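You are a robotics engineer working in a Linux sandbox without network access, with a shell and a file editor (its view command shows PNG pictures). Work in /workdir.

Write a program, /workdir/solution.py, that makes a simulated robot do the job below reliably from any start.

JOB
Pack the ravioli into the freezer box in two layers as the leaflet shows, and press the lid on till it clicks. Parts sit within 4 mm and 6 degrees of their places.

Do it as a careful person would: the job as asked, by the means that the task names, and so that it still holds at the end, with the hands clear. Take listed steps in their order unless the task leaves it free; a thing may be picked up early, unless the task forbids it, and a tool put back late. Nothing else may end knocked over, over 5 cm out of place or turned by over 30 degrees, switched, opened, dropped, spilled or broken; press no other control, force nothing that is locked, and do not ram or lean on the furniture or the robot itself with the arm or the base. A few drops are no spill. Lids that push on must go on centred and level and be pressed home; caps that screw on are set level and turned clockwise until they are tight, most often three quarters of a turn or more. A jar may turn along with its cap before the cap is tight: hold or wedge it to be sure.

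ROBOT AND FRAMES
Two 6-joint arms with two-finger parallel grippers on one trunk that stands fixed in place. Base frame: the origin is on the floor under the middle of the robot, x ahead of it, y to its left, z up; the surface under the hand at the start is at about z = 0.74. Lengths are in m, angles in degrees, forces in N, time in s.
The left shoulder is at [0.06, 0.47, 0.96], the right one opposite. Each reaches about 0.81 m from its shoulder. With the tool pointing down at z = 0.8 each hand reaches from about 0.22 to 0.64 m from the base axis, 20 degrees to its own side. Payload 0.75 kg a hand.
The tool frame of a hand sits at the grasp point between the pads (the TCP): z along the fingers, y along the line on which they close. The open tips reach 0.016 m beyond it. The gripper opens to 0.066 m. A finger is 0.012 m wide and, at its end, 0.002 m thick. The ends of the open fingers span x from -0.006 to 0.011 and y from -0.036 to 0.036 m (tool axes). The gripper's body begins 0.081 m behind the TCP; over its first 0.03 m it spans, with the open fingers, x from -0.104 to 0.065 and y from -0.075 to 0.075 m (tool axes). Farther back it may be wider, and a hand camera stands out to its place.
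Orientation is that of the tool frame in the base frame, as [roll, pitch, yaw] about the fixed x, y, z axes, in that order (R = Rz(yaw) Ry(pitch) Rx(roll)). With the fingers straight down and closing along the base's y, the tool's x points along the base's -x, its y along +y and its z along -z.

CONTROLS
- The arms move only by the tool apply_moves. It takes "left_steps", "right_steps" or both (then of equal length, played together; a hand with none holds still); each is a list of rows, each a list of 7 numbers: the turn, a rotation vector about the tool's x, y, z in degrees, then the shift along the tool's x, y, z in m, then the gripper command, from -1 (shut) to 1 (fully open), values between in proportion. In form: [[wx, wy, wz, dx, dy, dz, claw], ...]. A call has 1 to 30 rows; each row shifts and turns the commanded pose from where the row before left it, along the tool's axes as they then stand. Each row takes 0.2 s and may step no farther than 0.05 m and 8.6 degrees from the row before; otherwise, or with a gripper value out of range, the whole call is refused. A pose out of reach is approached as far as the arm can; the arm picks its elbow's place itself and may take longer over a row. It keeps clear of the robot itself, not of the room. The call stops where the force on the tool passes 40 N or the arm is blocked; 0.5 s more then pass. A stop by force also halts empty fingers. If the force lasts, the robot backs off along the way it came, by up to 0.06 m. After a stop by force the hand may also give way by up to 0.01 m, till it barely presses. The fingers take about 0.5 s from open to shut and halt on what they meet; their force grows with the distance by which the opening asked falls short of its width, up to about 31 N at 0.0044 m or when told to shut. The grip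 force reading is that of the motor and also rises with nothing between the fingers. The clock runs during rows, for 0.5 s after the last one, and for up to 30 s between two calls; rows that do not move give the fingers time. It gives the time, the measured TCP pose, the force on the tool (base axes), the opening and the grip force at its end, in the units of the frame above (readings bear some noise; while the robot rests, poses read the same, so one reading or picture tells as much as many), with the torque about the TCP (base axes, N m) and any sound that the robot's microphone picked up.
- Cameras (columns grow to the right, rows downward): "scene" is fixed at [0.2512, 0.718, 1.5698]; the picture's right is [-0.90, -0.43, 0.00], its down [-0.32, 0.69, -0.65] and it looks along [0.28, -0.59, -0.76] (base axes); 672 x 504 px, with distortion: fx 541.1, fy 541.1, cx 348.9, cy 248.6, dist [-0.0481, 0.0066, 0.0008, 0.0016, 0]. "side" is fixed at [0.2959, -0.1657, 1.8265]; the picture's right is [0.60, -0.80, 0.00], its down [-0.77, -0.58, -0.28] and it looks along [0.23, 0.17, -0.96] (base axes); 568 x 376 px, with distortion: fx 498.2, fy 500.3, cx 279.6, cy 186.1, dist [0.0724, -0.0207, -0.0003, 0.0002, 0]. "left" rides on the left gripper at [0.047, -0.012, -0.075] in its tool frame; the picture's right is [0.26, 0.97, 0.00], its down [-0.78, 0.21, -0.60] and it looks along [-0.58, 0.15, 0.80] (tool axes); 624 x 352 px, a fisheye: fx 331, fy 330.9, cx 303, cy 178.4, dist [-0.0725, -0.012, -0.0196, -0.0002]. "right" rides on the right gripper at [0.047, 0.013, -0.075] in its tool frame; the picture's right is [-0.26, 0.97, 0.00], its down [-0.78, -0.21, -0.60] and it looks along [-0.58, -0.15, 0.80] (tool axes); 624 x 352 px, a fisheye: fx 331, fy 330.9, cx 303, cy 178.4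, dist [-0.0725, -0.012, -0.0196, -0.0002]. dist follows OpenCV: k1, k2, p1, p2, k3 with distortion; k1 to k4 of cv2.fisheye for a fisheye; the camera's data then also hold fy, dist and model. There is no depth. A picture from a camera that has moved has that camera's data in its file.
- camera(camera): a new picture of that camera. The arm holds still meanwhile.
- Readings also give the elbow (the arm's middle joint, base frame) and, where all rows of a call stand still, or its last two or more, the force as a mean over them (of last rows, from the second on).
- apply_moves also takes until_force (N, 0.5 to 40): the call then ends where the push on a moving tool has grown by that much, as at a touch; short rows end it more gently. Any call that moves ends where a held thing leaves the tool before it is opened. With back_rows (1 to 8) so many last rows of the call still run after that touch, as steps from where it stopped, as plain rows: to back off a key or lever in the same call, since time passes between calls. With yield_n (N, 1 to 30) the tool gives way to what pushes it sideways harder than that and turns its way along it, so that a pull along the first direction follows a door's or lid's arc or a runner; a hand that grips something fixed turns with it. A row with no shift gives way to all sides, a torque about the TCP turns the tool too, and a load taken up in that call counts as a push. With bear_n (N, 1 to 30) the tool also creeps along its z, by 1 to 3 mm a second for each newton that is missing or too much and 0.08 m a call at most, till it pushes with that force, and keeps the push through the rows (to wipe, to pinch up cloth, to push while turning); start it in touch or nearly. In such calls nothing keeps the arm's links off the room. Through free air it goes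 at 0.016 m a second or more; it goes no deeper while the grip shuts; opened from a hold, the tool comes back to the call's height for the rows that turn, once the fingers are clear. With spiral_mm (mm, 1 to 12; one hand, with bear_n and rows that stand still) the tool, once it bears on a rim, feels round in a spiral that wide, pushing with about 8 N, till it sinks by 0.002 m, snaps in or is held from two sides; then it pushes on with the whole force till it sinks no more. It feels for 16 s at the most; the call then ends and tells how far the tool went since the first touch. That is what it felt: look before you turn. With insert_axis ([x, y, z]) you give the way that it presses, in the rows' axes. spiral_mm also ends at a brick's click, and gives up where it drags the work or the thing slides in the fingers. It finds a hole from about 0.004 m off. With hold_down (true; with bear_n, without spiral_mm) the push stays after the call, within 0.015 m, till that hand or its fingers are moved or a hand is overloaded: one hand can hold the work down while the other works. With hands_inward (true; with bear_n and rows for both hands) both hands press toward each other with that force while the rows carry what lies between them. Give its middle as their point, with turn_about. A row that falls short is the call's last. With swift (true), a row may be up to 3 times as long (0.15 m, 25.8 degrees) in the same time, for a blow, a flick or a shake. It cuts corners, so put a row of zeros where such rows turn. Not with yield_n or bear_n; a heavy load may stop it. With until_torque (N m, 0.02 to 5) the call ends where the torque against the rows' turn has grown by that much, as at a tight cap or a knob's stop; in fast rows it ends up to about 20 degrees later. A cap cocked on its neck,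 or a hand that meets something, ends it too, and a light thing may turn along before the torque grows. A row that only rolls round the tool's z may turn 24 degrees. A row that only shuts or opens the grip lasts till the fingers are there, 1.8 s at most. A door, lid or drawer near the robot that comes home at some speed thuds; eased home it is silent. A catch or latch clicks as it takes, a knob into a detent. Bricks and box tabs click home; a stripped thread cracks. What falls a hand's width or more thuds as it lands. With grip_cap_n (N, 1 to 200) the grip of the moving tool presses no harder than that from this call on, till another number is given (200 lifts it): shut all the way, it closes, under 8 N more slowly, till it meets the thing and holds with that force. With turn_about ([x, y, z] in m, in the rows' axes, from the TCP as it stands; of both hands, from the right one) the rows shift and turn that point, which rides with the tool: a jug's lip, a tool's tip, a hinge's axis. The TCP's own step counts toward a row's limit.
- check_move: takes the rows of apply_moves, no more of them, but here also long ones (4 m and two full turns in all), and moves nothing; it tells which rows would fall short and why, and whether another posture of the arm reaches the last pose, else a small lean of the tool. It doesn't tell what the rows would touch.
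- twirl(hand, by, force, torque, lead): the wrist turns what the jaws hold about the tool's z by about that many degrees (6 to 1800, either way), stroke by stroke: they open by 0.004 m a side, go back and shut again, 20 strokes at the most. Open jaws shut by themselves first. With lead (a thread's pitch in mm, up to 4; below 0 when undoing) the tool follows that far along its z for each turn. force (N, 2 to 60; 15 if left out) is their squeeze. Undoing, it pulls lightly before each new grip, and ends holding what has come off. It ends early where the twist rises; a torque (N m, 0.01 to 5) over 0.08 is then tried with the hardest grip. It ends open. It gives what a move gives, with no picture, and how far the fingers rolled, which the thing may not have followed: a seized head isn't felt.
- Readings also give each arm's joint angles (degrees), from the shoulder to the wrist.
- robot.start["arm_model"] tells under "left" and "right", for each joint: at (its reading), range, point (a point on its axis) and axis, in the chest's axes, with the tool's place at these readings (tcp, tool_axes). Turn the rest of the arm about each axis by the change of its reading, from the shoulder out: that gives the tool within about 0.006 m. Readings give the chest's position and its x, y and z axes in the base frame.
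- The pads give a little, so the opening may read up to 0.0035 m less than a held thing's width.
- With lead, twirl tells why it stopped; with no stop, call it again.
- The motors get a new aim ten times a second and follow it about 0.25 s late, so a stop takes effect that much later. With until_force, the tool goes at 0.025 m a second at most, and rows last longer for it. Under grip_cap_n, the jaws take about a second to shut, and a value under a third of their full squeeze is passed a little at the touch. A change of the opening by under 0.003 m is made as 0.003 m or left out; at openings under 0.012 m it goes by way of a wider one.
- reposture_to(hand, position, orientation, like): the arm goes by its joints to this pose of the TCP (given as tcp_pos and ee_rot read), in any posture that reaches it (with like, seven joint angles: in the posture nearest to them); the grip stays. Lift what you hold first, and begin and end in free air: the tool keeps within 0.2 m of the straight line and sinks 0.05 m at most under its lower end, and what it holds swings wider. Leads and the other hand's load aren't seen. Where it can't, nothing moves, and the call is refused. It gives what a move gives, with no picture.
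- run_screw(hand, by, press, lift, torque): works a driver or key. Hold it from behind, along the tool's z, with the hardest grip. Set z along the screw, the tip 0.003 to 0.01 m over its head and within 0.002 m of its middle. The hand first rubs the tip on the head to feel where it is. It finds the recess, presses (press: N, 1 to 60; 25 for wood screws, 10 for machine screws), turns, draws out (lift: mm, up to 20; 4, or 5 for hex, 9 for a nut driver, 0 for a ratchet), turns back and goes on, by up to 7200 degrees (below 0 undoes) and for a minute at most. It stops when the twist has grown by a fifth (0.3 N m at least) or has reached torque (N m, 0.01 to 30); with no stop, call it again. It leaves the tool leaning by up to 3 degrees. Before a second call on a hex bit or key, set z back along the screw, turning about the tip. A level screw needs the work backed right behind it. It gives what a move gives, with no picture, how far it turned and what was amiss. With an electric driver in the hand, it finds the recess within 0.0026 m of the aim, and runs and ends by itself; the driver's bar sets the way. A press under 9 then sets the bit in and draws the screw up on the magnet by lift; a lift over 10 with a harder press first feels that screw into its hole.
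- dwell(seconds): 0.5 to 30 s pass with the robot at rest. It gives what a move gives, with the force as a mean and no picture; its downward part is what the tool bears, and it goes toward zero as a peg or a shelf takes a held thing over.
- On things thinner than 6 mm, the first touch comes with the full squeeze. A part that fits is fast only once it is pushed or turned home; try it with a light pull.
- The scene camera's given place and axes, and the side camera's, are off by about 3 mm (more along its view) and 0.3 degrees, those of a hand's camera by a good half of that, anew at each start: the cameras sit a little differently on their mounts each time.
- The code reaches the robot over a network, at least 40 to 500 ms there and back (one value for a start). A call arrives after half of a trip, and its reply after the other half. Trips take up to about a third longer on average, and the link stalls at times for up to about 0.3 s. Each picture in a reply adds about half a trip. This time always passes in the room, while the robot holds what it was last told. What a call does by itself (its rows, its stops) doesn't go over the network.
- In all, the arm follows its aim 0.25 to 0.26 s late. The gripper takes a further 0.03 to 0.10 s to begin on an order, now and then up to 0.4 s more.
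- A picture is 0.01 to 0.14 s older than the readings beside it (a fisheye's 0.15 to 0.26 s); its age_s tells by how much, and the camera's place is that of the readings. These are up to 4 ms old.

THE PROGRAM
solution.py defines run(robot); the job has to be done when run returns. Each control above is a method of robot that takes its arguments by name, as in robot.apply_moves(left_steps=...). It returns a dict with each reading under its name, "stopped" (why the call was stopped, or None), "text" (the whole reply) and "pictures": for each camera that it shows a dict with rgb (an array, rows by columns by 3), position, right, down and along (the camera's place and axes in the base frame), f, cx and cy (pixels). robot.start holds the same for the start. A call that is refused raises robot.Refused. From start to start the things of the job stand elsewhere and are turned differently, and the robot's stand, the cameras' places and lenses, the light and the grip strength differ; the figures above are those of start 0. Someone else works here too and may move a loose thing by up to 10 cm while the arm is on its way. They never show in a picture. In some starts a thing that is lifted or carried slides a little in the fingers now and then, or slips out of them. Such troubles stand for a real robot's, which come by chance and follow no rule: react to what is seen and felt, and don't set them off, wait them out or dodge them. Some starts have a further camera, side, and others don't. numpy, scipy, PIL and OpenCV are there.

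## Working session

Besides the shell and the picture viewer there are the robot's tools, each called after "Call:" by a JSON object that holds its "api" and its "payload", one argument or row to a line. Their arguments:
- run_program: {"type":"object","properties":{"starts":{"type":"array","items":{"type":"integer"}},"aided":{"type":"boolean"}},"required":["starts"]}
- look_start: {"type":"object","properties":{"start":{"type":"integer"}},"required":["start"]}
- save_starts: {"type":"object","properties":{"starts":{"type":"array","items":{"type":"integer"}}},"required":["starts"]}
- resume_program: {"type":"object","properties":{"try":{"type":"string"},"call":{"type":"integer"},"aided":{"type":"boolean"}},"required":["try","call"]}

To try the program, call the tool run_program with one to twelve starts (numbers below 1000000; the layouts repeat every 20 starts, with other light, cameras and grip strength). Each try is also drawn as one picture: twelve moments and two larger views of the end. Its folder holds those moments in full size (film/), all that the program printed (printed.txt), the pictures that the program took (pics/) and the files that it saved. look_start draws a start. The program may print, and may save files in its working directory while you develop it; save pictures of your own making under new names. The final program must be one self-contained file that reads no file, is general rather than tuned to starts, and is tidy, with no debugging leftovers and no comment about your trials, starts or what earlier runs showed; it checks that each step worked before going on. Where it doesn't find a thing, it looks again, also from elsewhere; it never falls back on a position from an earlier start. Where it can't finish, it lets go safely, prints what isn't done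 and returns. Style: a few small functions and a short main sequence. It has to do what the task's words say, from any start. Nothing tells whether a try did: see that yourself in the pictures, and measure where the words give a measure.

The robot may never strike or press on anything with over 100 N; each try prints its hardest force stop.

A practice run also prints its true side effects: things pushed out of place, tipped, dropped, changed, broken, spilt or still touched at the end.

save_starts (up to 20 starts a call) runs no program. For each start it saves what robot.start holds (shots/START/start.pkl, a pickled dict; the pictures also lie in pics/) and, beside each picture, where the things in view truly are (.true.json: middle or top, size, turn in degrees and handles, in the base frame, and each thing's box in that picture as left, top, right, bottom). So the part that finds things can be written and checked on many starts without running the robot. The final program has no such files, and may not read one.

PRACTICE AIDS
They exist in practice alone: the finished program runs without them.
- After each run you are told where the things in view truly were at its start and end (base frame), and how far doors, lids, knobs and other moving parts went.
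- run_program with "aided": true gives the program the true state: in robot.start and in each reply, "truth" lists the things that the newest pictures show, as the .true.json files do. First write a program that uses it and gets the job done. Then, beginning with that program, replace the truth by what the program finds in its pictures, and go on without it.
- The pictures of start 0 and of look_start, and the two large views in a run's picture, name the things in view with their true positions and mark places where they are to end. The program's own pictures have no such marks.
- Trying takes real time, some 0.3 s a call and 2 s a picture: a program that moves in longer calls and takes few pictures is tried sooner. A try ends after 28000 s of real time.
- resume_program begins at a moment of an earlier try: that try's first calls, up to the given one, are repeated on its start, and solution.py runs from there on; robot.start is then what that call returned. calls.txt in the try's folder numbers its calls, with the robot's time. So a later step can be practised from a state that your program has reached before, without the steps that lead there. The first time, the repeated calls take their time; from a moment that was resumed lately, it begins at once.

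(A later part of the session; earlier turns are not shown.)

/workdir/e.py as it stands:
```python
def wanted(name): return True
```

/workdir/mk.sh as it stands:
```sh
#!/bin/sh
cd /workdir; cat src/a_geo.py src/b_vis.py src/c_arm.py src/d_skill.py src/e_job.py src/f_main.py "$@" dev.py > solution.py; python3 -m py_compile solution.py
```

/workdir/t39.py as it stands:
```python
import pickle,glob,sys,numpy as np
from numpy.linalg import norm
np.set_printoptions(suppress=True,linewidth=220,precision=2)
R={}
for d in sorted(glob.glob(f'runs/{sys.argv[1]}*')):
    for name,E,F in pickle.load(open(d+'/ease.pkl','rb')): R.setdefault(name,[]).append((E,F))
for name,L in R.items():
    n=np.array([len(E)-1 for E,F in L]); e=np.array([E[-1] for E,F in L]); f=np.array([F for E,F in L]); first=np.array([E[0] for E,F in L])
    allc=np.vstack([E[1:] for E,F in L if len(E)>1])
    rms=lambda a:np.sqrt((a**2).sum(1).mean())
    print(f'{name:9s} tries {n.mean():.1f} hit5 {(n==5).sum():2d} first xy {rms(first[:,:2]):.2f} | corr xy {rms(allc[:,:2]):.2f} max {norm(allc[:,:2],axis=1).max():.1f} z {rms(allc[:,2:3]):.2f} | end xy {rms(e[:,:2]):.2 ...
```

Call:
{"api": "run_program", "payload": {
  "starts": [125,134,136,138,137,139],
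  "aided": true
}}

```text
start 125: the program ran to its end; ended at 420 s after 239 calls; force stops 0; side effects: none; picture: runs/023_start125/film.png
truly, at the start (base frame, m): freezer box middle [0.459, -0.087, 0.779], turned 78.0 degrees; long divider middle [0.3, -0.05, 0.763], turned -90.0 degrees; short divider middle [0.345, 0.028, 0.763], turned -90.0 degrees; short divider middle [0.345, -0.128, 0.763], turned -90.0 degrees; box shelf middle [0.347, -0.31, 0.765], turned -88.0 degrees; orange raviolo middle [0.283, 0.308, 0.761], turned 160.0 degrees; orange raviolo middle [0.392, 0.311, 0.761], turned 13.0 degrees; orange raviolo middle [0.56, 0.423, 0.749], turned 121.0 degrees; orange raviolo middle [0.557, 0.093, 0.761], turned 72.0 degrees; orange raviolo middle [0.474, 0.274, 0.761], turned -66.0 degrees; orange raviolo middle [0.632, 0.221, 0.749], turned 7.0 degrees; green raviolo middle [0.315, 0.22, 0.761], turned -135.0 degrees; pink raviolo middle [0.396, 0.119, 0.761], turned -26.0 degrees; green raviolo middle [0.55, 0.198, 0.761], turned -51.0 degrees; green raviolo middle [0.285, 0.104, 0.761], turned -23.0 degrees; pink raviolo middle [0.462, 0.385, 0.761], turned 143.0 degrees
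truly, at the end (base frame, m): freezer box middle [0.459, -0.087, 0.779], turned 78.0 degrees; long divider middle [0.3, -0.05, 0.763], turned -90.0 degrees; short divider middle [0.345, 0.028, 0.763], turned -90.0 degrees; short divider middle [0.345, -0.128, 0.763], turned -90.0 degrees; box shelf middle [0.347, -0.31, 0.765], turned -88.0 degrees; orange raviolo middle [0.283, 0.308, 0.761], turned 160.0 degrees; orange raviolo middle [0.392, 0.311, 0.761], turned 13.0 degrees; orange raviolo middle [0.56, 0.423, 0.749], turned 121.0 degrees; orange raviolo middle [0.557, 0.093, 0.761], turned 72.0 degrees; orange raviolo middle [0.474, 0.274, 0.761], turned -66.0 degrees; orange raviolo middle [0.632, 0.221, 0.749], turned 7.0 degrees; green raviolo middle [0.315, 0.22, 0.761], turned -135.0 degrees; pink raviolo middle [0.396, 0.119, 0.761], turned -26.0 degrees; green raviolo middle [0.55, 0.198, 0.761], turned -51.0 degrees; green raviolo middle [0.285, 0.104, 0.761], turned -23.0 degrees; pink raviolo middle [0.462, 0.385, 0.761], turned 143.0 degrees

start 134: the program ran to its end; ended at 464 s after 291 calls; force stops 0; side effects: none; picture: runs/023_start134/film.png
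truly, at the start (base frame, m): freezer box middle [0.475, -0.1, 0.779], turned -90.0 degrees; long divider middle [0.3, -0.1, 0.763], turned -90.0 degrees; short divider middle [0.345, -0.022, 0.763], turned -90.0 degrees; short divider middle [0.345, -0.178, 0.763], turned -90.0 degrees; box shelf middle [0.347, -0.36, 0.765], turned -88.0 degrees; orange raviolo middle [0.292, 0.297, 0.761], turned 22.0 degrees; orange raviolo middle [0.39, 0.329, 0.761], turned -45.0 degrees; orange raviolo middle [0.54, 0.398, 0.749], turned 50.0 degrees; orange raviolo middle [0.55, 0.07, 0.761], turned -29.0 degrees; orange raviolo middle [0.472, 0.239, 0.761], turned 122.0 degrees; orange raviolo middle [0.649, 0.22, 0.749], turned -74.0 degrees; green raviolo middle [0.419, 0.156, 0.761], turned 58.0 degrees; pink raviolo middle [0.415, 0.05, 0.761], turned -9.0 degrees; green raviolo middle [0.55, 0.148, 0.761], turned -51.0 degrees; green raviolo middle [0.303, 0.086, 0.761], turned -54.0 degrees; pink raviolo middle [0.281, 0.181, 0.761], turned -50.0 degrees
truly, at the end (base frame, m): freezer box middle [0.475, -0.1, 0.779], turned -90.0 degrees; long divider middle [0.3, -0.1, 0.763], turned -90.0 degrees; short divider middle [0.345, -0.022, 0.763], turned -90.0 degrees; short divider middle [0.345, -0.178, 0.763], turned -90.0 degrees; box shelf middle [0.347, -0.36, 0.765], turned -88.0 degrees; orange raviolo middle [0.292, 0.297, 0.761], turned 22.0 degrees; orange raviolo middle [0.39, 0.329, 0.761], turned -45.0 degrees; orange raviolo middle [0.54, 0.398, 0.749], turned 50.0 degrees; orange raviolo middle [0.55, 0.07, 0.761], turned -29.0 degrees; orange raviolo middle [0.472, 0.239, 0.761], turned 122.0 degrees; orange raviolo middle [0.649, 0.22, 0.749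], turned -74.0 degrees; green raviolo middle [0.419, 0.156, 0.761], turned 58.0 degrees; pink raviolo middle [0.415, 0.05, 0.761], turned -9.0 degrees; green raviolo middle [0.55, 0.148, 0.761], turned -51.0 degrees; green raviolo middle [0.303, 0.086, 0.761], turned -54.0 degrees; pink raviolo middle [0.281, 0.181, 0.761], turned -50.0 degrees

start 136: the program ran to its end; ended at 477 s after 233 calls; force stops 0; side effects: none; picture: runs/023_start136/film.png
truly, at the start (base frame, m): freezer box middle [0.48, -0.03, 0.779], turned -105.0 degrees; long divider middle [0.3, 0.0, 0.763], turned -90.0 degrees; short divider middle [0.345, 0.078, 0.763], turned -90.0 degrees; short divider middle [0.345, -0.078, 0.763], turned -90.0 degrees; box shelf middle [0.347, -0.26, 0.765], turned -88.0 degrees; orange raviolo middle [0.428, 0.431, 0.761], turned 75.0 degrees; orange raviolo middle [0.296, 0.244, 0.761], turned 169.0 degrees; orange raviolo middle [0.544, 0.486, 0.749], turned 100.0 degrees; orange raviolo middle [0.55, 0.17, 0.761], turned -29.0 degrees; orange raviolo middle [0.474, 0.324, 0.761], turned -66.0 degrees; orange raviolo middle [0.548, 0.32, 0.761], turned -29.0 degrees; green raviolo middle [0.286, 0.314, 0.761], turned -110.0 degrees; pink raviolo middle [0.396, 0.169, 0.761], turned -26.0 degrees; green raviolo middle [0.55, 0.248, 0.761], turned -51.0 degrees; green raviolo middle [0.473, 0.171, 0.761], turned -17.0 degrees; pink raviolo middle [0.326, 0.408, 0.761], turned 125.0 degrees
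truly, at the end (base frame, m): freezer box middle [0.48, -0.03, 0.779], turned -105.0 degrees; long divider middle [0.3, 0.0, 0.763], turned -90.0 degrees; short divider middle [0.345, 0.078, 0.763], turned -90.0 degrees; short divider middle [0.345, -0.078, 0.763], turned -90.0 degrees; box shelf middle [0.347, -0.26, 0.765], turned -88.0 degrees; orange raviolo middle [0.428, 0.431, 0.761], turned 75.0 degrees; orange raviolo middle [0.296, 0.244, 0.761], turned 169.0 degrees; orange raviolo middle [0.544, 0.486, 0.749], turned 100.0 degrees; orange raviolo middle [0.55, 0.17, 0.761], turned -29.0 degrees; orange raviolo middle [0.474, 0.324, 0.761], turned -66.0 degrees; orange raviolo middle [0.548, 0.32, 0.761], turned -29.0 degrees; green raviolo middle [0.286, 0.314, 0.761], turned -110.0 degrees; pink raviolo middle [0.396, 0.169, 0.761], turned -26.0 degrees; green raviolo middle [0.55, 0.248, 0.761], turned -51.0 degrees; green raviolo middle [0.473, 0.171, 0.761], turned -17.0 degrees; pink raviolo middle [0.326, 0.408, 0.761], turned 125.0 degrees

start 138: the program ran to its end; ended at 539 s after 308 calls; force stops 0; side effects: none; picture: runs/023_start138/film.png
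truly, at the start (base frame, m): freezer box middle [0.503, 0.071, 0.779], turned -98.0 degrees; long divider middle [0.35, 0.05, 0.763], turned -90.0 degrees; short divider middle [0.395, 0.128, 0.763], turned -90.0 degrees; short divider middle [0.395, -0.028, 0.763], turned -90.0 degrees; box shelf middle [0.397, -0.21, 0.765], turned -88.0 degrees; orange raviolo middle [0.35, 0.443, 0.761], turned 90.0 degrees; orange raviolo middle [0.484, 0.499, 0.757], turned 106.0 degrees; orange raviolo middle [0.594, 0.542, 0.749], turned 7.0 degrees; orange raviolo middle [0.566, 0.228, 0.761], turned -178.0 degrees; orange raviolo middle [0.301, 0.314, 0.756], turned 78.0 degrees; orange raviolo middle [0.673, 0.506, 0.749], turned -163.0 degrees; green raviolo middle [0.521, 0.314, 0.761], turned 112.0 degrees; pink raviolo middle [0.494, 0.22, 0.761], turned -166.0 degrees; green raviolo middle [0.62, 0.309, 0.761], turned 126.0 degrees; green raviolo middle [0.346, 0.201, 0.761], turned 0.0 degrees; pink raviolo middle [0.418, 0.478, 0.761], turned -4.0 degrees
truly, at the end (base frame, m): freezer box middle [0.503, 0.071, 0.779], turned -98.0 degrees; long divider middle [0.35, 0.05, 0.763], turned -90.0 degrees; short divider middle [0.395, 0.128, 0.763], turned -90.0 degrees; short divider middle [0.395, -0.028, 0.763], turned -90.0 degrees; box shelf middle [0.397, -0.21, 0.765], turned -88.0 degrees; orange raviolo middle [0.35, 0.443, 0.761], turned 90.0 degrees; orange raviolo middle [0.484, 0.499, 0.757], turned 106.0 degrees; orange raviolo middle [0.594, 0.542, 0.749], turned 7.0 degrees; orange raviolo middle [0.566, 0.228, 0.761], turned -178.0 degrees; orange raviolo middle [0.301, 0.314, 0.756], turned 78.0 degrees; orange raviolo middle [0.673, 0.506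, 0.749], turned -163.0 degrees; green raviolo middle [0.521, 0.314, 0.761], turned 112.0 degrees; pink raviolo middle [0.494, 0.22, 0.761], turned -166.0 degrees; green raviolo middle [0.62, 0.309, 0.761], turned 126.0 degrees; green raviolo middle [0.346, 0.201, 0.761], turned 0.0 degrees; pink raviolo middle [0.418, 0.478, 0.761], turned -4.0 degrees

start 137: the program ran to its end; ended at 448 s after 275 calls; force stops 0; side effects: none; picture: runs/023_start137/film.png
truly, at the start (base frame, m): freezer box middle [0.472, -0.031, 0.779], turned 6.0 degrees; long divider middle [0.3, -0.05, 0.763], turned -90.0 degrees; short divider middle [0.345, 0.028, 0.763], turned -90.0 degrees; short divider middle [0.345, -0.128, 0.763], turned -90.0 degrees; box shelf middle [0.347, -0.31, 0.765], turned -88.0 degrees; orange raviolo middle [0.373, 0.355, 0.761], turned 80.0 degrees; orange raviolo middle [0.352, 0.232, 0.761], turned -67.0 degrees; orange raviolo middle [0.481, 0.381, 0.761], turned -170.0 degrees; orange raviolo middle [0.55, 0.12, 0.761], turned -29.0 degrees; orange raviolo middle [0.434, 0.283, 0.761], turned -154.0 degrees; orange raviolo middle [0.634, 0.399, 0.749], turned 31.0 degrees; green raviolo middle [0.473, 0.195, 0.761], turned -9.0 degrees; pink raviolo middle [0.287, 0.132, 0.761], turned -21.0 degrees; green raviolo middle [0.646, 0.205, 0.749], turned -143.0 degrees; green raviolo middle [0.473, 0.121, 0.761], turned -17.0 degrees; pink raviolo middle [0.279, 0.24, 0.761], turned -66.0 degrees
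truly, at the end (base frame, m): freezer box middle [0.472, -0.031, 0.779], turned 6.0 degrees; long divider middle [0.3, -0.05, 0.763], turned -90.0 degrees; short divider middle [0.345, 0.028, 0.763], turned -90.0 degrees; short divider middle [0.345, -0.128, 0.763], turned -90.0 degrees; box shelf middle [0.347, -0.31, 0.765], turned -88.0 degrees; orange raviolo middle [0.373, 0.355, 0.761], turned 80.0 degrees; orange raviolo middle [0.352, 0.232, 0.761], turned -67.0 degrees; orange raviolo middle [0.481, 0.381, 0.761], turned -170.0 degrees; orange raviolo middle [0.55, 0.12, 0.761], turned -29.0 degrees; orange raviolo middle [0.434, 0.283, 0.761], turned -154.0 degrees; orange raviolo middle [0.634, 0.399, 0.749], turned 31.0 degrees; green raviolo middle [0.473, 0.195, 0.761], turned -9.0 degrees; pink raviolo middle [0.287, 0.132, 0.761], turned -21.0 degrees; green raviolo middle [0.646, 0.205, 0.749], turned -143.0 degrees; green raviolo middle [0.473, 0.121, 0.761], turned -17.0 degrees; pink raviolo middle [0.279, 0.24, 0.761], turned -66.0 degrees

start 139: the program ran to its end; ended at 526 s after 336 calls; force stops 0; side effects: none; picture: runs/023_start139/film.png
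truly, at the start (base frame, m): freezer box middle [0.535, 0.003, 0.779], turned -168.0 degrees; long divider middle [0.35, 0.0, 0.763], turned -90.0 degrees; short divider middle [0.395, 0.078, 0.763], turned -90.0 degrees; short divider middle [0.395, -0.078, 0.763], turned -90.0 degrees; box shelf middle [0.397, -0.26, 0.765], turned -88.0 degrees; orange raviolo middle [0.354, 0.371, 0.761], turned 157.0 degrees; orange raviolo middle [0.481, 0.247, 0.761], turned 108.0 degrees; orange raviolo middle [0.673, 0.35, 0.749], turned -10.0 degrees; orange raviolo middle [0.607, 0.141, 0.761], turned -62.0 degrees; orange raviolo middle [0.438, 0.447, 0.758], turned -178.0 degrees; orange raviolo middle [0.603, 0.407, 0.761], turned -107.0 degrees; green raviolo middle [0.33, 0.263, 0.761], turned 67.0 degrees; pink raviolo middle [0.446, 0.169, 0.761], turned -26.0 degrees; green raviolo middle [0.665, 0.25, 0.749], turned -99.0 degrees; green raviolo middle [0.529, 0.141, 0.761], turned 168.0 degrees; pink raviolo middle [0.3, 0.129, 0.756], turned -91.0 degrees
truly, at the end (base frame, m): freezer box middle [0.535, 0.003, 0.779], turned -168.0 degrees; long divider middle [0.35, 0.0, 0.763], turned -90.0 degrees; short divider middle [0.395, 0.078, 0.763], turned -90.0 degrees; short divider middle [0.395, -0.078, 0.763], turned -90.0 degrees; box shelf middle [0.397, -0.26, 0.765], turned -88.0 degrees; orange raviolo middle [0.354, 0.371, 0.761], turned 157.0 degrees; orange raviolo middle [0.481, 0.247, 0.761], turned 108.0 degrees; orange raviolo middle [0.673, 0.35, 0.749], turned -10.0 degrees; orange raviolo middle [0.607, 0.141, 0.761], turned -62.0 degrees; orange raviolo middle [0.438, 0.447, 0.758], turned -178.0 degrees; orange raviolo middle [0.603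, 0.407, 0.761], turned -107.0 degrees; green raviolo middle [0.33, 0.263, 0.761], turned 67.0 degrees; pink raviolo middle [0.446, 0.169, 0.761], turned -26.0 degrees; green raviolo middle [0.665, 0.25, 0.749], turned -99.0 degrees; green raviolo middle [0.529, 0.141, 0.761], turned 168.0 degrees; pink raviolo middle [0.3, 0.129, 0.756], turned -91.0 degrees
```

```bash
cd /workdir && python3 t39.py 023 && ./mk.sh e.py
```

```text
now       tries 1.8 hit5  3 first xy 1.11 | corr xy 1.25 max 2.9 z 1.75 | end xy 0.59 max 0.9 rot 0.26 | settled xy 0.73 max 1.5 z 0.93 | drift 0.40 0.48
corr      tries 1.6 hit5  1 first xy 1.17 | corr xy 1.36 max 3.2 z 1.91 | end xy 0.63 max 1.1 rot 0.28 | settled xy 0.68 max 1.5 z 0.71 | drift 0.31 0.34
corrP1    tries 1.4 hit5  2 first xy 1.09 | corr xy 1.24 max 3.0 z 1.28 | end xy 0.65 max 1.1 rot 0.28 | settled xy 0.68 max 1.5 z 0.71 | drift 0.32 0.58
corrg.9   tries 1.6 hit5  1 first xy 0.96 | corr xy 1.26 max 2.9 z 1.78 | end xy 0.63 max 1.3 rot 0.27 | settled xy 0.63 max 1.1 z 0.71 | drift 0.23 0.42
corrP0P2  tries 1.7 hit5  1 first xy 1.05 | corr xy 1.25 max 2.7 z 2.44 | end xy 0.62 max 1.2 rot 0.27 | settled xy 0.67 max 1.4 z 0.77 | drift 0.33 0.57
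corrP0P1  tries 2.2 hit5  1 first xy 1.17 | corr xy 1.35 max 2.8 z 2.01 | end xy 0.65 max 1.5 rot 0.28 | settled xy 0.73 max 1.9 z 0.91 | drift 0.41 0.55
```

```bash
cd /workdir && cat mk.sh && wc -l src/* && cat src/a_geo.py src/b_vis.py
```

```text
#!/bin/sh
cd /workdir; cat src/a_geo.py src/b_vis.py src/c_arm.py src/d_skill.py src/e_job.py src/f_main.py "$@" dev.py > solution.py; python3 -m py_compile solution.py
   82 src/a_geo.py
  217 src/b_vis.py
  205 src/c_arm.py
  248 src/d_skill.py
  257 src/e_job.py
   84 src/f_main.py
 1093 total
import time
from collections import namedtuple
from contextlib import suppress
from itertools import chain, islice, product

import cv2
import numpy as np
from numpy.linalg import inv, norm
from scipy.linalg import block_diag
from scipy.optimize import least_squares
from scipy.spatial.transform import Rotation

UP = np.array([0.0, 0.0, 1.0])


# ---------------------------------------------------------------- geometry

def turn(vector):
    """Rotation matrix of a rotation vector (radians)."""
    return cv2.Rodrigues(np.asarray(vector, float))[0]


def rotvec(R):
    return Rotation.from_matrix(R).as_rotvec()


def frame(place=(0, 0, 0), yaw=0.0, R=None):
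    T = np.eye(4)
    T[:3, :3] = turn(UP * np.radians(yaw)) if R is None else R
    T[:3, 3] = place
    return T


def apply(T, points):
    return np.asarray(points) @ T[:3, :3].T + T[:3, 3]


def wrap(angle, period=360):
    return (angle + period / 2) % period - period / 2


def bearing(vector):
    return np.degrees(np.arctan2(vector[1], vector[0]))


def yaw_of(T):
    return bearing(T[:3, 0])


def raised(T, height):
    return frame(UP * height) @ T


def upright(T):
    return frame(T[:3, 3], yaw_of(T))


def nudged(T, change):
    """A pose after a small change: three numbers of shift, then three of turn about its own origin."""
    return frame(T[:3, 3] + change[:3], R=turn(change[3:]) @ T[:3, :3])


def lever(offset):
    """Carries a small change over to a point at this offset."""
    return np.block([[np.eye(3), np.cross(offset, np.eye(3))], [np.zeros((3, 3)), np.eye(3)]])


def doubt(shift, turning):
    """Covariance of a small change, from its spreads along the axes (mm) and about them (degrees)."""
    return np.diag(np.r_[np.ones(3) * shift / 1000, np.ones(3) * np.radians(turning)] ** 2)


def hand_at(tip, heading, lean=0.0):
    """Pose of the fingertips pointing down; the camera looks towards the heading, as do leaning fingers."""
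    R = turn(UP * np.radians(heading)) @ turn([0, -np.radians(lean), 0]) @ np.diag([-1.0, 1.0, -1.0])
    return frame(tip, R=R)


def heading_of(T):
    return bearing(T[:3, 1]) - 90


# ---------------------------------------------------------------- shapes of the things (mm)

TABLE_Z, BOARD_Z = 0.740, 0.752


def slab(length, width, levels, radius=0.0, at=(0, 0)):
    """Corners of a block with rounded upright edges; levels lists (height, inset)."""
    angle = np.radians(np.add.outer([0, 90, 180, 270], [0, 30, 60, 90]).ravel())
    signs = np.repeat([[1, 1], [-1, 1], [-1, -1], [1, -1]], 4, axis=0)
    rings = []
    for z, inset in levels:
        r = max(radius - inset, 0)
        ring = signs * (np.array([length, width]) / 2 - inset - r) + r * np.c_[np.cos(angle), np.sin(angle)]
        rings.append(np.c_[ring + at, np.full(16, z)])
    return np.unique(np.vstack(rings).round(6), axis=0) / 1000


def turned(*profile):
    """Points of a round body; the profile lists (radius, height)."""
    angle = np.linspace(0, 2 * np.pi, 32, endpoint=False)
    return np.vstack([np.c_[r * np.cos(angle), r * np.sin(angle), np.full(32, z)] for r, z in profile]) / 1000


class Shape:
    """A thing as convex parts of one colour, and how thick it is where the fingers hold it.

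    Its frame is at the middle of its foot, with x along its length.
    """

    def __init__(self, name, colour, hold, *parts, mouth=None):
        self.name, self.colour, self.hold, self.parts, self.mouth = name, colour, hold / 1000, parts, mouth
        self.size = np.ptp(np.vstack(parts), axis=0)
        self.round, self.thin, self.broad = self.size[0] < 0.05, self.size[1] < 0.01, self.size[1] > 0.1


BOARD = Shape("board", "wood", 0, slab(320, 880, [(-12, 0), (0, 0)], 10))
BOX = Shape("box", "white", 2.5, slab(192, 132, [(0, 0), (54, 0)], 6), mouth=slab(187, 127, [(54, 0)], 3.5))
SHELF = Shape("shelf", "white", 4, slab(183, 123, [(0, 0), (12, 0)], 3), slab(60, 4, [(0, 0), (26, 0)]))
LID = Shape("lid", "blue", 14, slab(199, 139, [(0, 0), (7, 0), (9, 1), (10, 3)], 7), slab(70, 14, [(10, 0), (25, 0)], 2))
LONG = Shape("long divider", "blue", 3, slab(184, 3, [(0, 0), (22, 0)]))
SHORT = Shape("short divider", "blue", 3, slab(124, 3, [(0, 0), (22, 0)]))
RAVIOLI = {colour: Shape(colour + " raviolo", colour, 33, turned((22.3, 0), (22.3, 2)),
                         turned((16.7, 2), (16.7, 9), (15.6, 12), (13, 14.8), (8, 16.6), (1, 17)))
           for colour in ("orange", "pink", "green")}


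def silhouette(points, eye):
    """Corners of a convex part's outline as seen from the eye, and the outward normals of its sides."""
    rays = (points - eye) / norm(points - eye, axis=1, keepdims=True)
    ahead = rays.mean(0) / norm(rays.mean(0))
    flat = rays @ np.linalg.svd(ahead[None])[2][1:].T / np.maximum(rays @ ahead, 0.02)[:, None]
    corners = points[cv2.convexHull(flat.astype(np.float32), returnPoints=False)[:, 0]]
    normals = np.cross(corners - eye, np.roll(corners, -1, 0) - eye)
    normals /= norm(normals, axis=1, keepdims=True) + 1e-15
    return corners, normals * -np.sign((normals @ ahead).sum())


def outline(parts, pose, eye, spacing):
    """Evenly spaced points on a thing's outline, with their outward normals."""
    hulls, found = [silhouette(apply(pose, part), eye) for part in parts], []
    for corners, normals in hulls:
        sides = np.roll(corners, -1, 0) - corners
        run = np.r_[0, np.cumsum(norm(sides, axis=1) + 1e-12)]
        along = np.arange(spacing / 2, run[-1], spacing)
        k = np.searchsorted(run, along) - 1
        points = corners[k] + sides[k] * ((along - run[k]) / np.diff(run)[k])[:, None]
        free = np.ones(len(points), bool)
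        for other, planes in hulls:
            free &= other is corners or ((points - eye) @ planes.T).max(1) > 0.0008
        found.append(np.c_[points, normals[k]][free])
    return np.hsplit(np.vstack(found), 2)


# ---------------------------------------------------------------- seeing

CUES = {  # weights of log red, green and blue, and the range that tells the colour from its surroundings
    "wood": ((1, 0, -1), -0.03, 0.4), "white": ((-1.8, 0, 1.8), -0.6, 0.3), "light": ((0.2, 0.3, 0.3), -0.8, 1),
    "blue": ((-0.6, 0, 0.6), 0.03, 1), "cool": ((-0.8, 0, 0.8), -1, 1), "orange": ((0.8, 0, -0.8), 0.38, 1),
    "pink": ((0.6, -0.95, 0.35), 0.05, 1), "green": ((-0.7, 1.3, -0.6), 0.1, 1)}


def camera_pose(picture):
    return frame(picture["position"], R=turn(rotvec(np.array([picture[k] for k in ("right", "down", "along")]).T)))


class View:
    """A picture and the pose that it was taken from. The robot's own dark parts count as unseen."""

    def __init__(self, picture, pose=None):
        self.picture, self.pose = picture, camera_pose(picture) if pose is None else pose
        self.rgb = cv2.GaussianBlur(picture["rgb"].astype(np.float32), (0, 0), 0.8)
        self.log = np.log(self.rgb + 12)
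        bright = self.rgb.max(2)
        white = np.median(self.log[self.rgb.min(2) >= np.percentile(self.rgb.min(2), 90)], axis=0)
        self.log -= white
        dark = (bright < 0.4 * np.percentile(bright, 90)) & (np.ptp(self.log, axis=2) < 0.4)
        dark = cv2.morphologyEx(dark.astype(np.uint8), cv2.MORPH_OPEN, np.ones((7, 7), np.uint8))
        self.unseen = cv2.dilate(dark, np.ones((7, 7), np.uint8)) > 0
        self.cues = {}

    @property
    def eye(self):
        return self.pose[:3, 3]

    def project(self, points):
        x, y, z = np.moveaxis((points - self.eye) @ self.pose[:3, :3], -1, 0)
        pic, r = self.picture, np.hypot(x, y) + 1e-12
        angle, d = np.arctan2(r, z), pic["dist"]
        if pic["model"] == "fisheye":
            k = angle * np.polyval([*d[::-1], 1], np.minimum(angle, 1.15) ** 2) / r
        else:
            plain = np.tan(np.minimum(angle, 1.0))
            k = plain * np.polyval([d[1], d[0], 1], plain ** 2) / r
        return np.stack([x * k * pic["f"] + pic["cx"], y * k * pic["fy"] + pic["cy"]], -1)

    def cover(self, parts, pose):
        """The pixels that convex parts at this pose cover, with a margin."""
        cover = np.zeros(self.unseen.shape, np.uint8)
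        for part in parts:
            cv2.fillPoly(cover, [self.project(outline([part], pose, self.eye, 0.002)[0]).round().astype(np.int32)], 1)
        return cv2.dilate(cover, np.ones((13, 13), np.uint8)) > 0

    def hide(self, shape, pose):
        self.unseen, self.cues = self.unseen | self.cover(shape.parts, pose), {}

    def sample(self, colour, pixels):
        """How much of a colour there is at these pixels; nan where they are unseen."""
        if colour not in self.cues:
            weights, low, high = CUES[colour]
            cue = (np.exp(self.log) if colour == "cool" else self.log) @ weights
            cue = np.minimum(cue, 0.8 - cue) if colour == "white" else cue  # white is neither warm nor blue
            self.cues[colour] = np.where(self.unseen, np.nan, np.clip(cue, low, high)).astype(np.float32)
        return cv2.remap(self.cues[colour], pixels.astype(np.float32), None, cv2.INTER_LINEAR, borderValue=np.nan)


def candidates(view, shape, around, span, turns=range(-90, 90, 6), cell=0.004):
    """Level poses within the span (x, y) of a pose, best first, where the outline has colour contrast."""
    half, rim = np.ceil(np.array(span) / cell).astype(int), int(norm(shape.size) / 2 / cell) + 4
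    grid = np.stack(np.meshgrid(*[np.arange(-n - rim, n + rim + 1, 0.5) * cell for n in half], [0], indexing="ij"), -1)
    layers, scores, turns = {}, [], [0] if shape.round else turns

    def window(height, offset):
        if height not in layers:
            layers[height] = cv2.pyrDown(view.sample(shape.colour, view.project(apply(around, grid[:, :, 0] + UP * height))))
        i, j = np.round(offset[:2] / cell).astype(int) + rim
        return layers[height][i:i + 2 * half[0] + 1, j:j + 2 * half[1] + 1]

    for yaw in turns:
        points, normals = outline(shape.parts, frame(yaw=yaw), apply(inv(around), view.eye), norm(shape.size) / 24)
        steps = normals * 1.2 * cell / norm(normals[:, :2], axis=1, keepdims=True)
        contrast = np.array([window(z, p - step) - window(z, p + step)
                             for p, step, z in zip(points, steps, np.round(points[:, 2] / 0.006) * 0.006)])
        seen = np.isfinite(contrast).sum(0)
        scores.append(np.nansum(np.clip(contrast, -0.1, 0.15), 0) / (0.15 * (seen + 0.3 * len(points))))
    scores = np.array(scores)
    while scores.max() > 0.15:
        k, i, j = np.unravel_index(scores.argmax(), scores.shape)
        yield around @ frame([*(([i, j] - half) * cell), 0], turns[k])
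        scores[max(k - 3, 0):k + 4, max(i - 6, 0):i + 7, max(j - 6, 0):j + 7] = 0


def edges(view, shape, pose, reach):
    """Outline points, their normals in the picture, and the edge strength at offsets along these normals."""
    points, normals = outline(shape.parts, pose, view.eye, min(0.004, norm(shape.size) / 40))
    outer = len(points)
    if shape.mouth is not None:
        inner, outward = outline([shape.mouth], pose, view.eye, 0.004)
        points, normals = np.r_[points, inner], np.r_[normals, -outward]
    pixels = view.project(points)
    tangents = view.project(points + 1e-4 * np.cross(normals, points - view.eye)) - pixels
    across = tangents[:, ::-1] * (1, -1) / norm(tangents, axis=1, keepdims=True)
    across *= np.sign(((view.project(points + 1e-4 * normals) - pixels) * across).sum(1))[:, None]
    offsets = np.arange(-reach - 1, reach + 1.1, 0.5)
    lines = pixels[:, None] + offsets[:, None] * across[:, None]

    def fall(cue):
        values = view.sample(cue, lines)
        return values[:, :-4] - values[:, 4:]

    drop = fall(shape.colour)
    if shape.colour == "white":  # a white rim also shows by being lighter than what lies beside it
        lighter = np.maximum(2 * fall("light"), 0) * (apply(inv(pose), points)[:, 2:] > 0.011)
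        drop = np.r_[(drop + lighter)[:outer], 1.5 * lighter[outer:]]
    if shape.colour == "blue":  # blur shifts a dark edge on the log scale, but not on the plain one
        drop = np.where(cv2.dilate(np.nan_to_num(drop), np.ones((1, 13))) > 0.04, fall("cool"), drop)
    strength = np.maximum(cv2.blur(np.nan_to_num(drop), (1, 3)) - 0.035, 0) ** 2
    strength /= strength.max(1, keepdims=True) + 0.004
    return points, across, strength, np.isfinite(drop[:, 2 * reach])


Fit = namedtuple("Fit", "pose share change doubt")


def fit(view, shape, guess, prior):
    """Draw the outline onto the picture's edges, as far as the guess's covariance (prior) allows.

    Gives the pose, the share of the outline that agrees, the change from the guess and its covariance.
    """
    change, firmness = np.zeros(6), inv(prior)
    for width in (12, 8, 5, 3, 2, 1.5):
        pose, reach = nudged(guess, change), int(2 * width + 1)
        points, across, strength, seen = edges(view, shape, pose, reach)
        offsets = np.arange(-reach, reach + 0.1, 0.5)
        moved = [view.project(apply(nudged(pose, nudge) @ inv(pose), points)) for nudge in np.eye(6) * 1e-5]
        slopes = ((np.array(moved) - view.project(points)) * across).sum(2).T / 1e-5
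        step = np.zeros(6)
        for _ in range(4):
            pull = strength * np.exp(-0.5 * ((offsets - (slopes @ step)[:, None]) / width) ** 2)
            gaps, best = pull @ offsets / (pull.sum(1) + 1e-9), pull.max(1)
            weights = best / (best + 0.15) * 25 / ((seen.sum() + 20) * (0.5 + width ** 2))
            left = inv(slopes.T * weights @ slopes + firmness)
            step = left @ (slopes.T * weights @ gaps - firmness @ change)
        change = change + step
    agree = seen & (best > 0.3) & (abs(gaps - slopes @ step) < 1.2)
    return Fit(nudged(guess, change), agree.sum() / (0.75 * seen.sum() + 0.25 * len(seen)), change, left)
```

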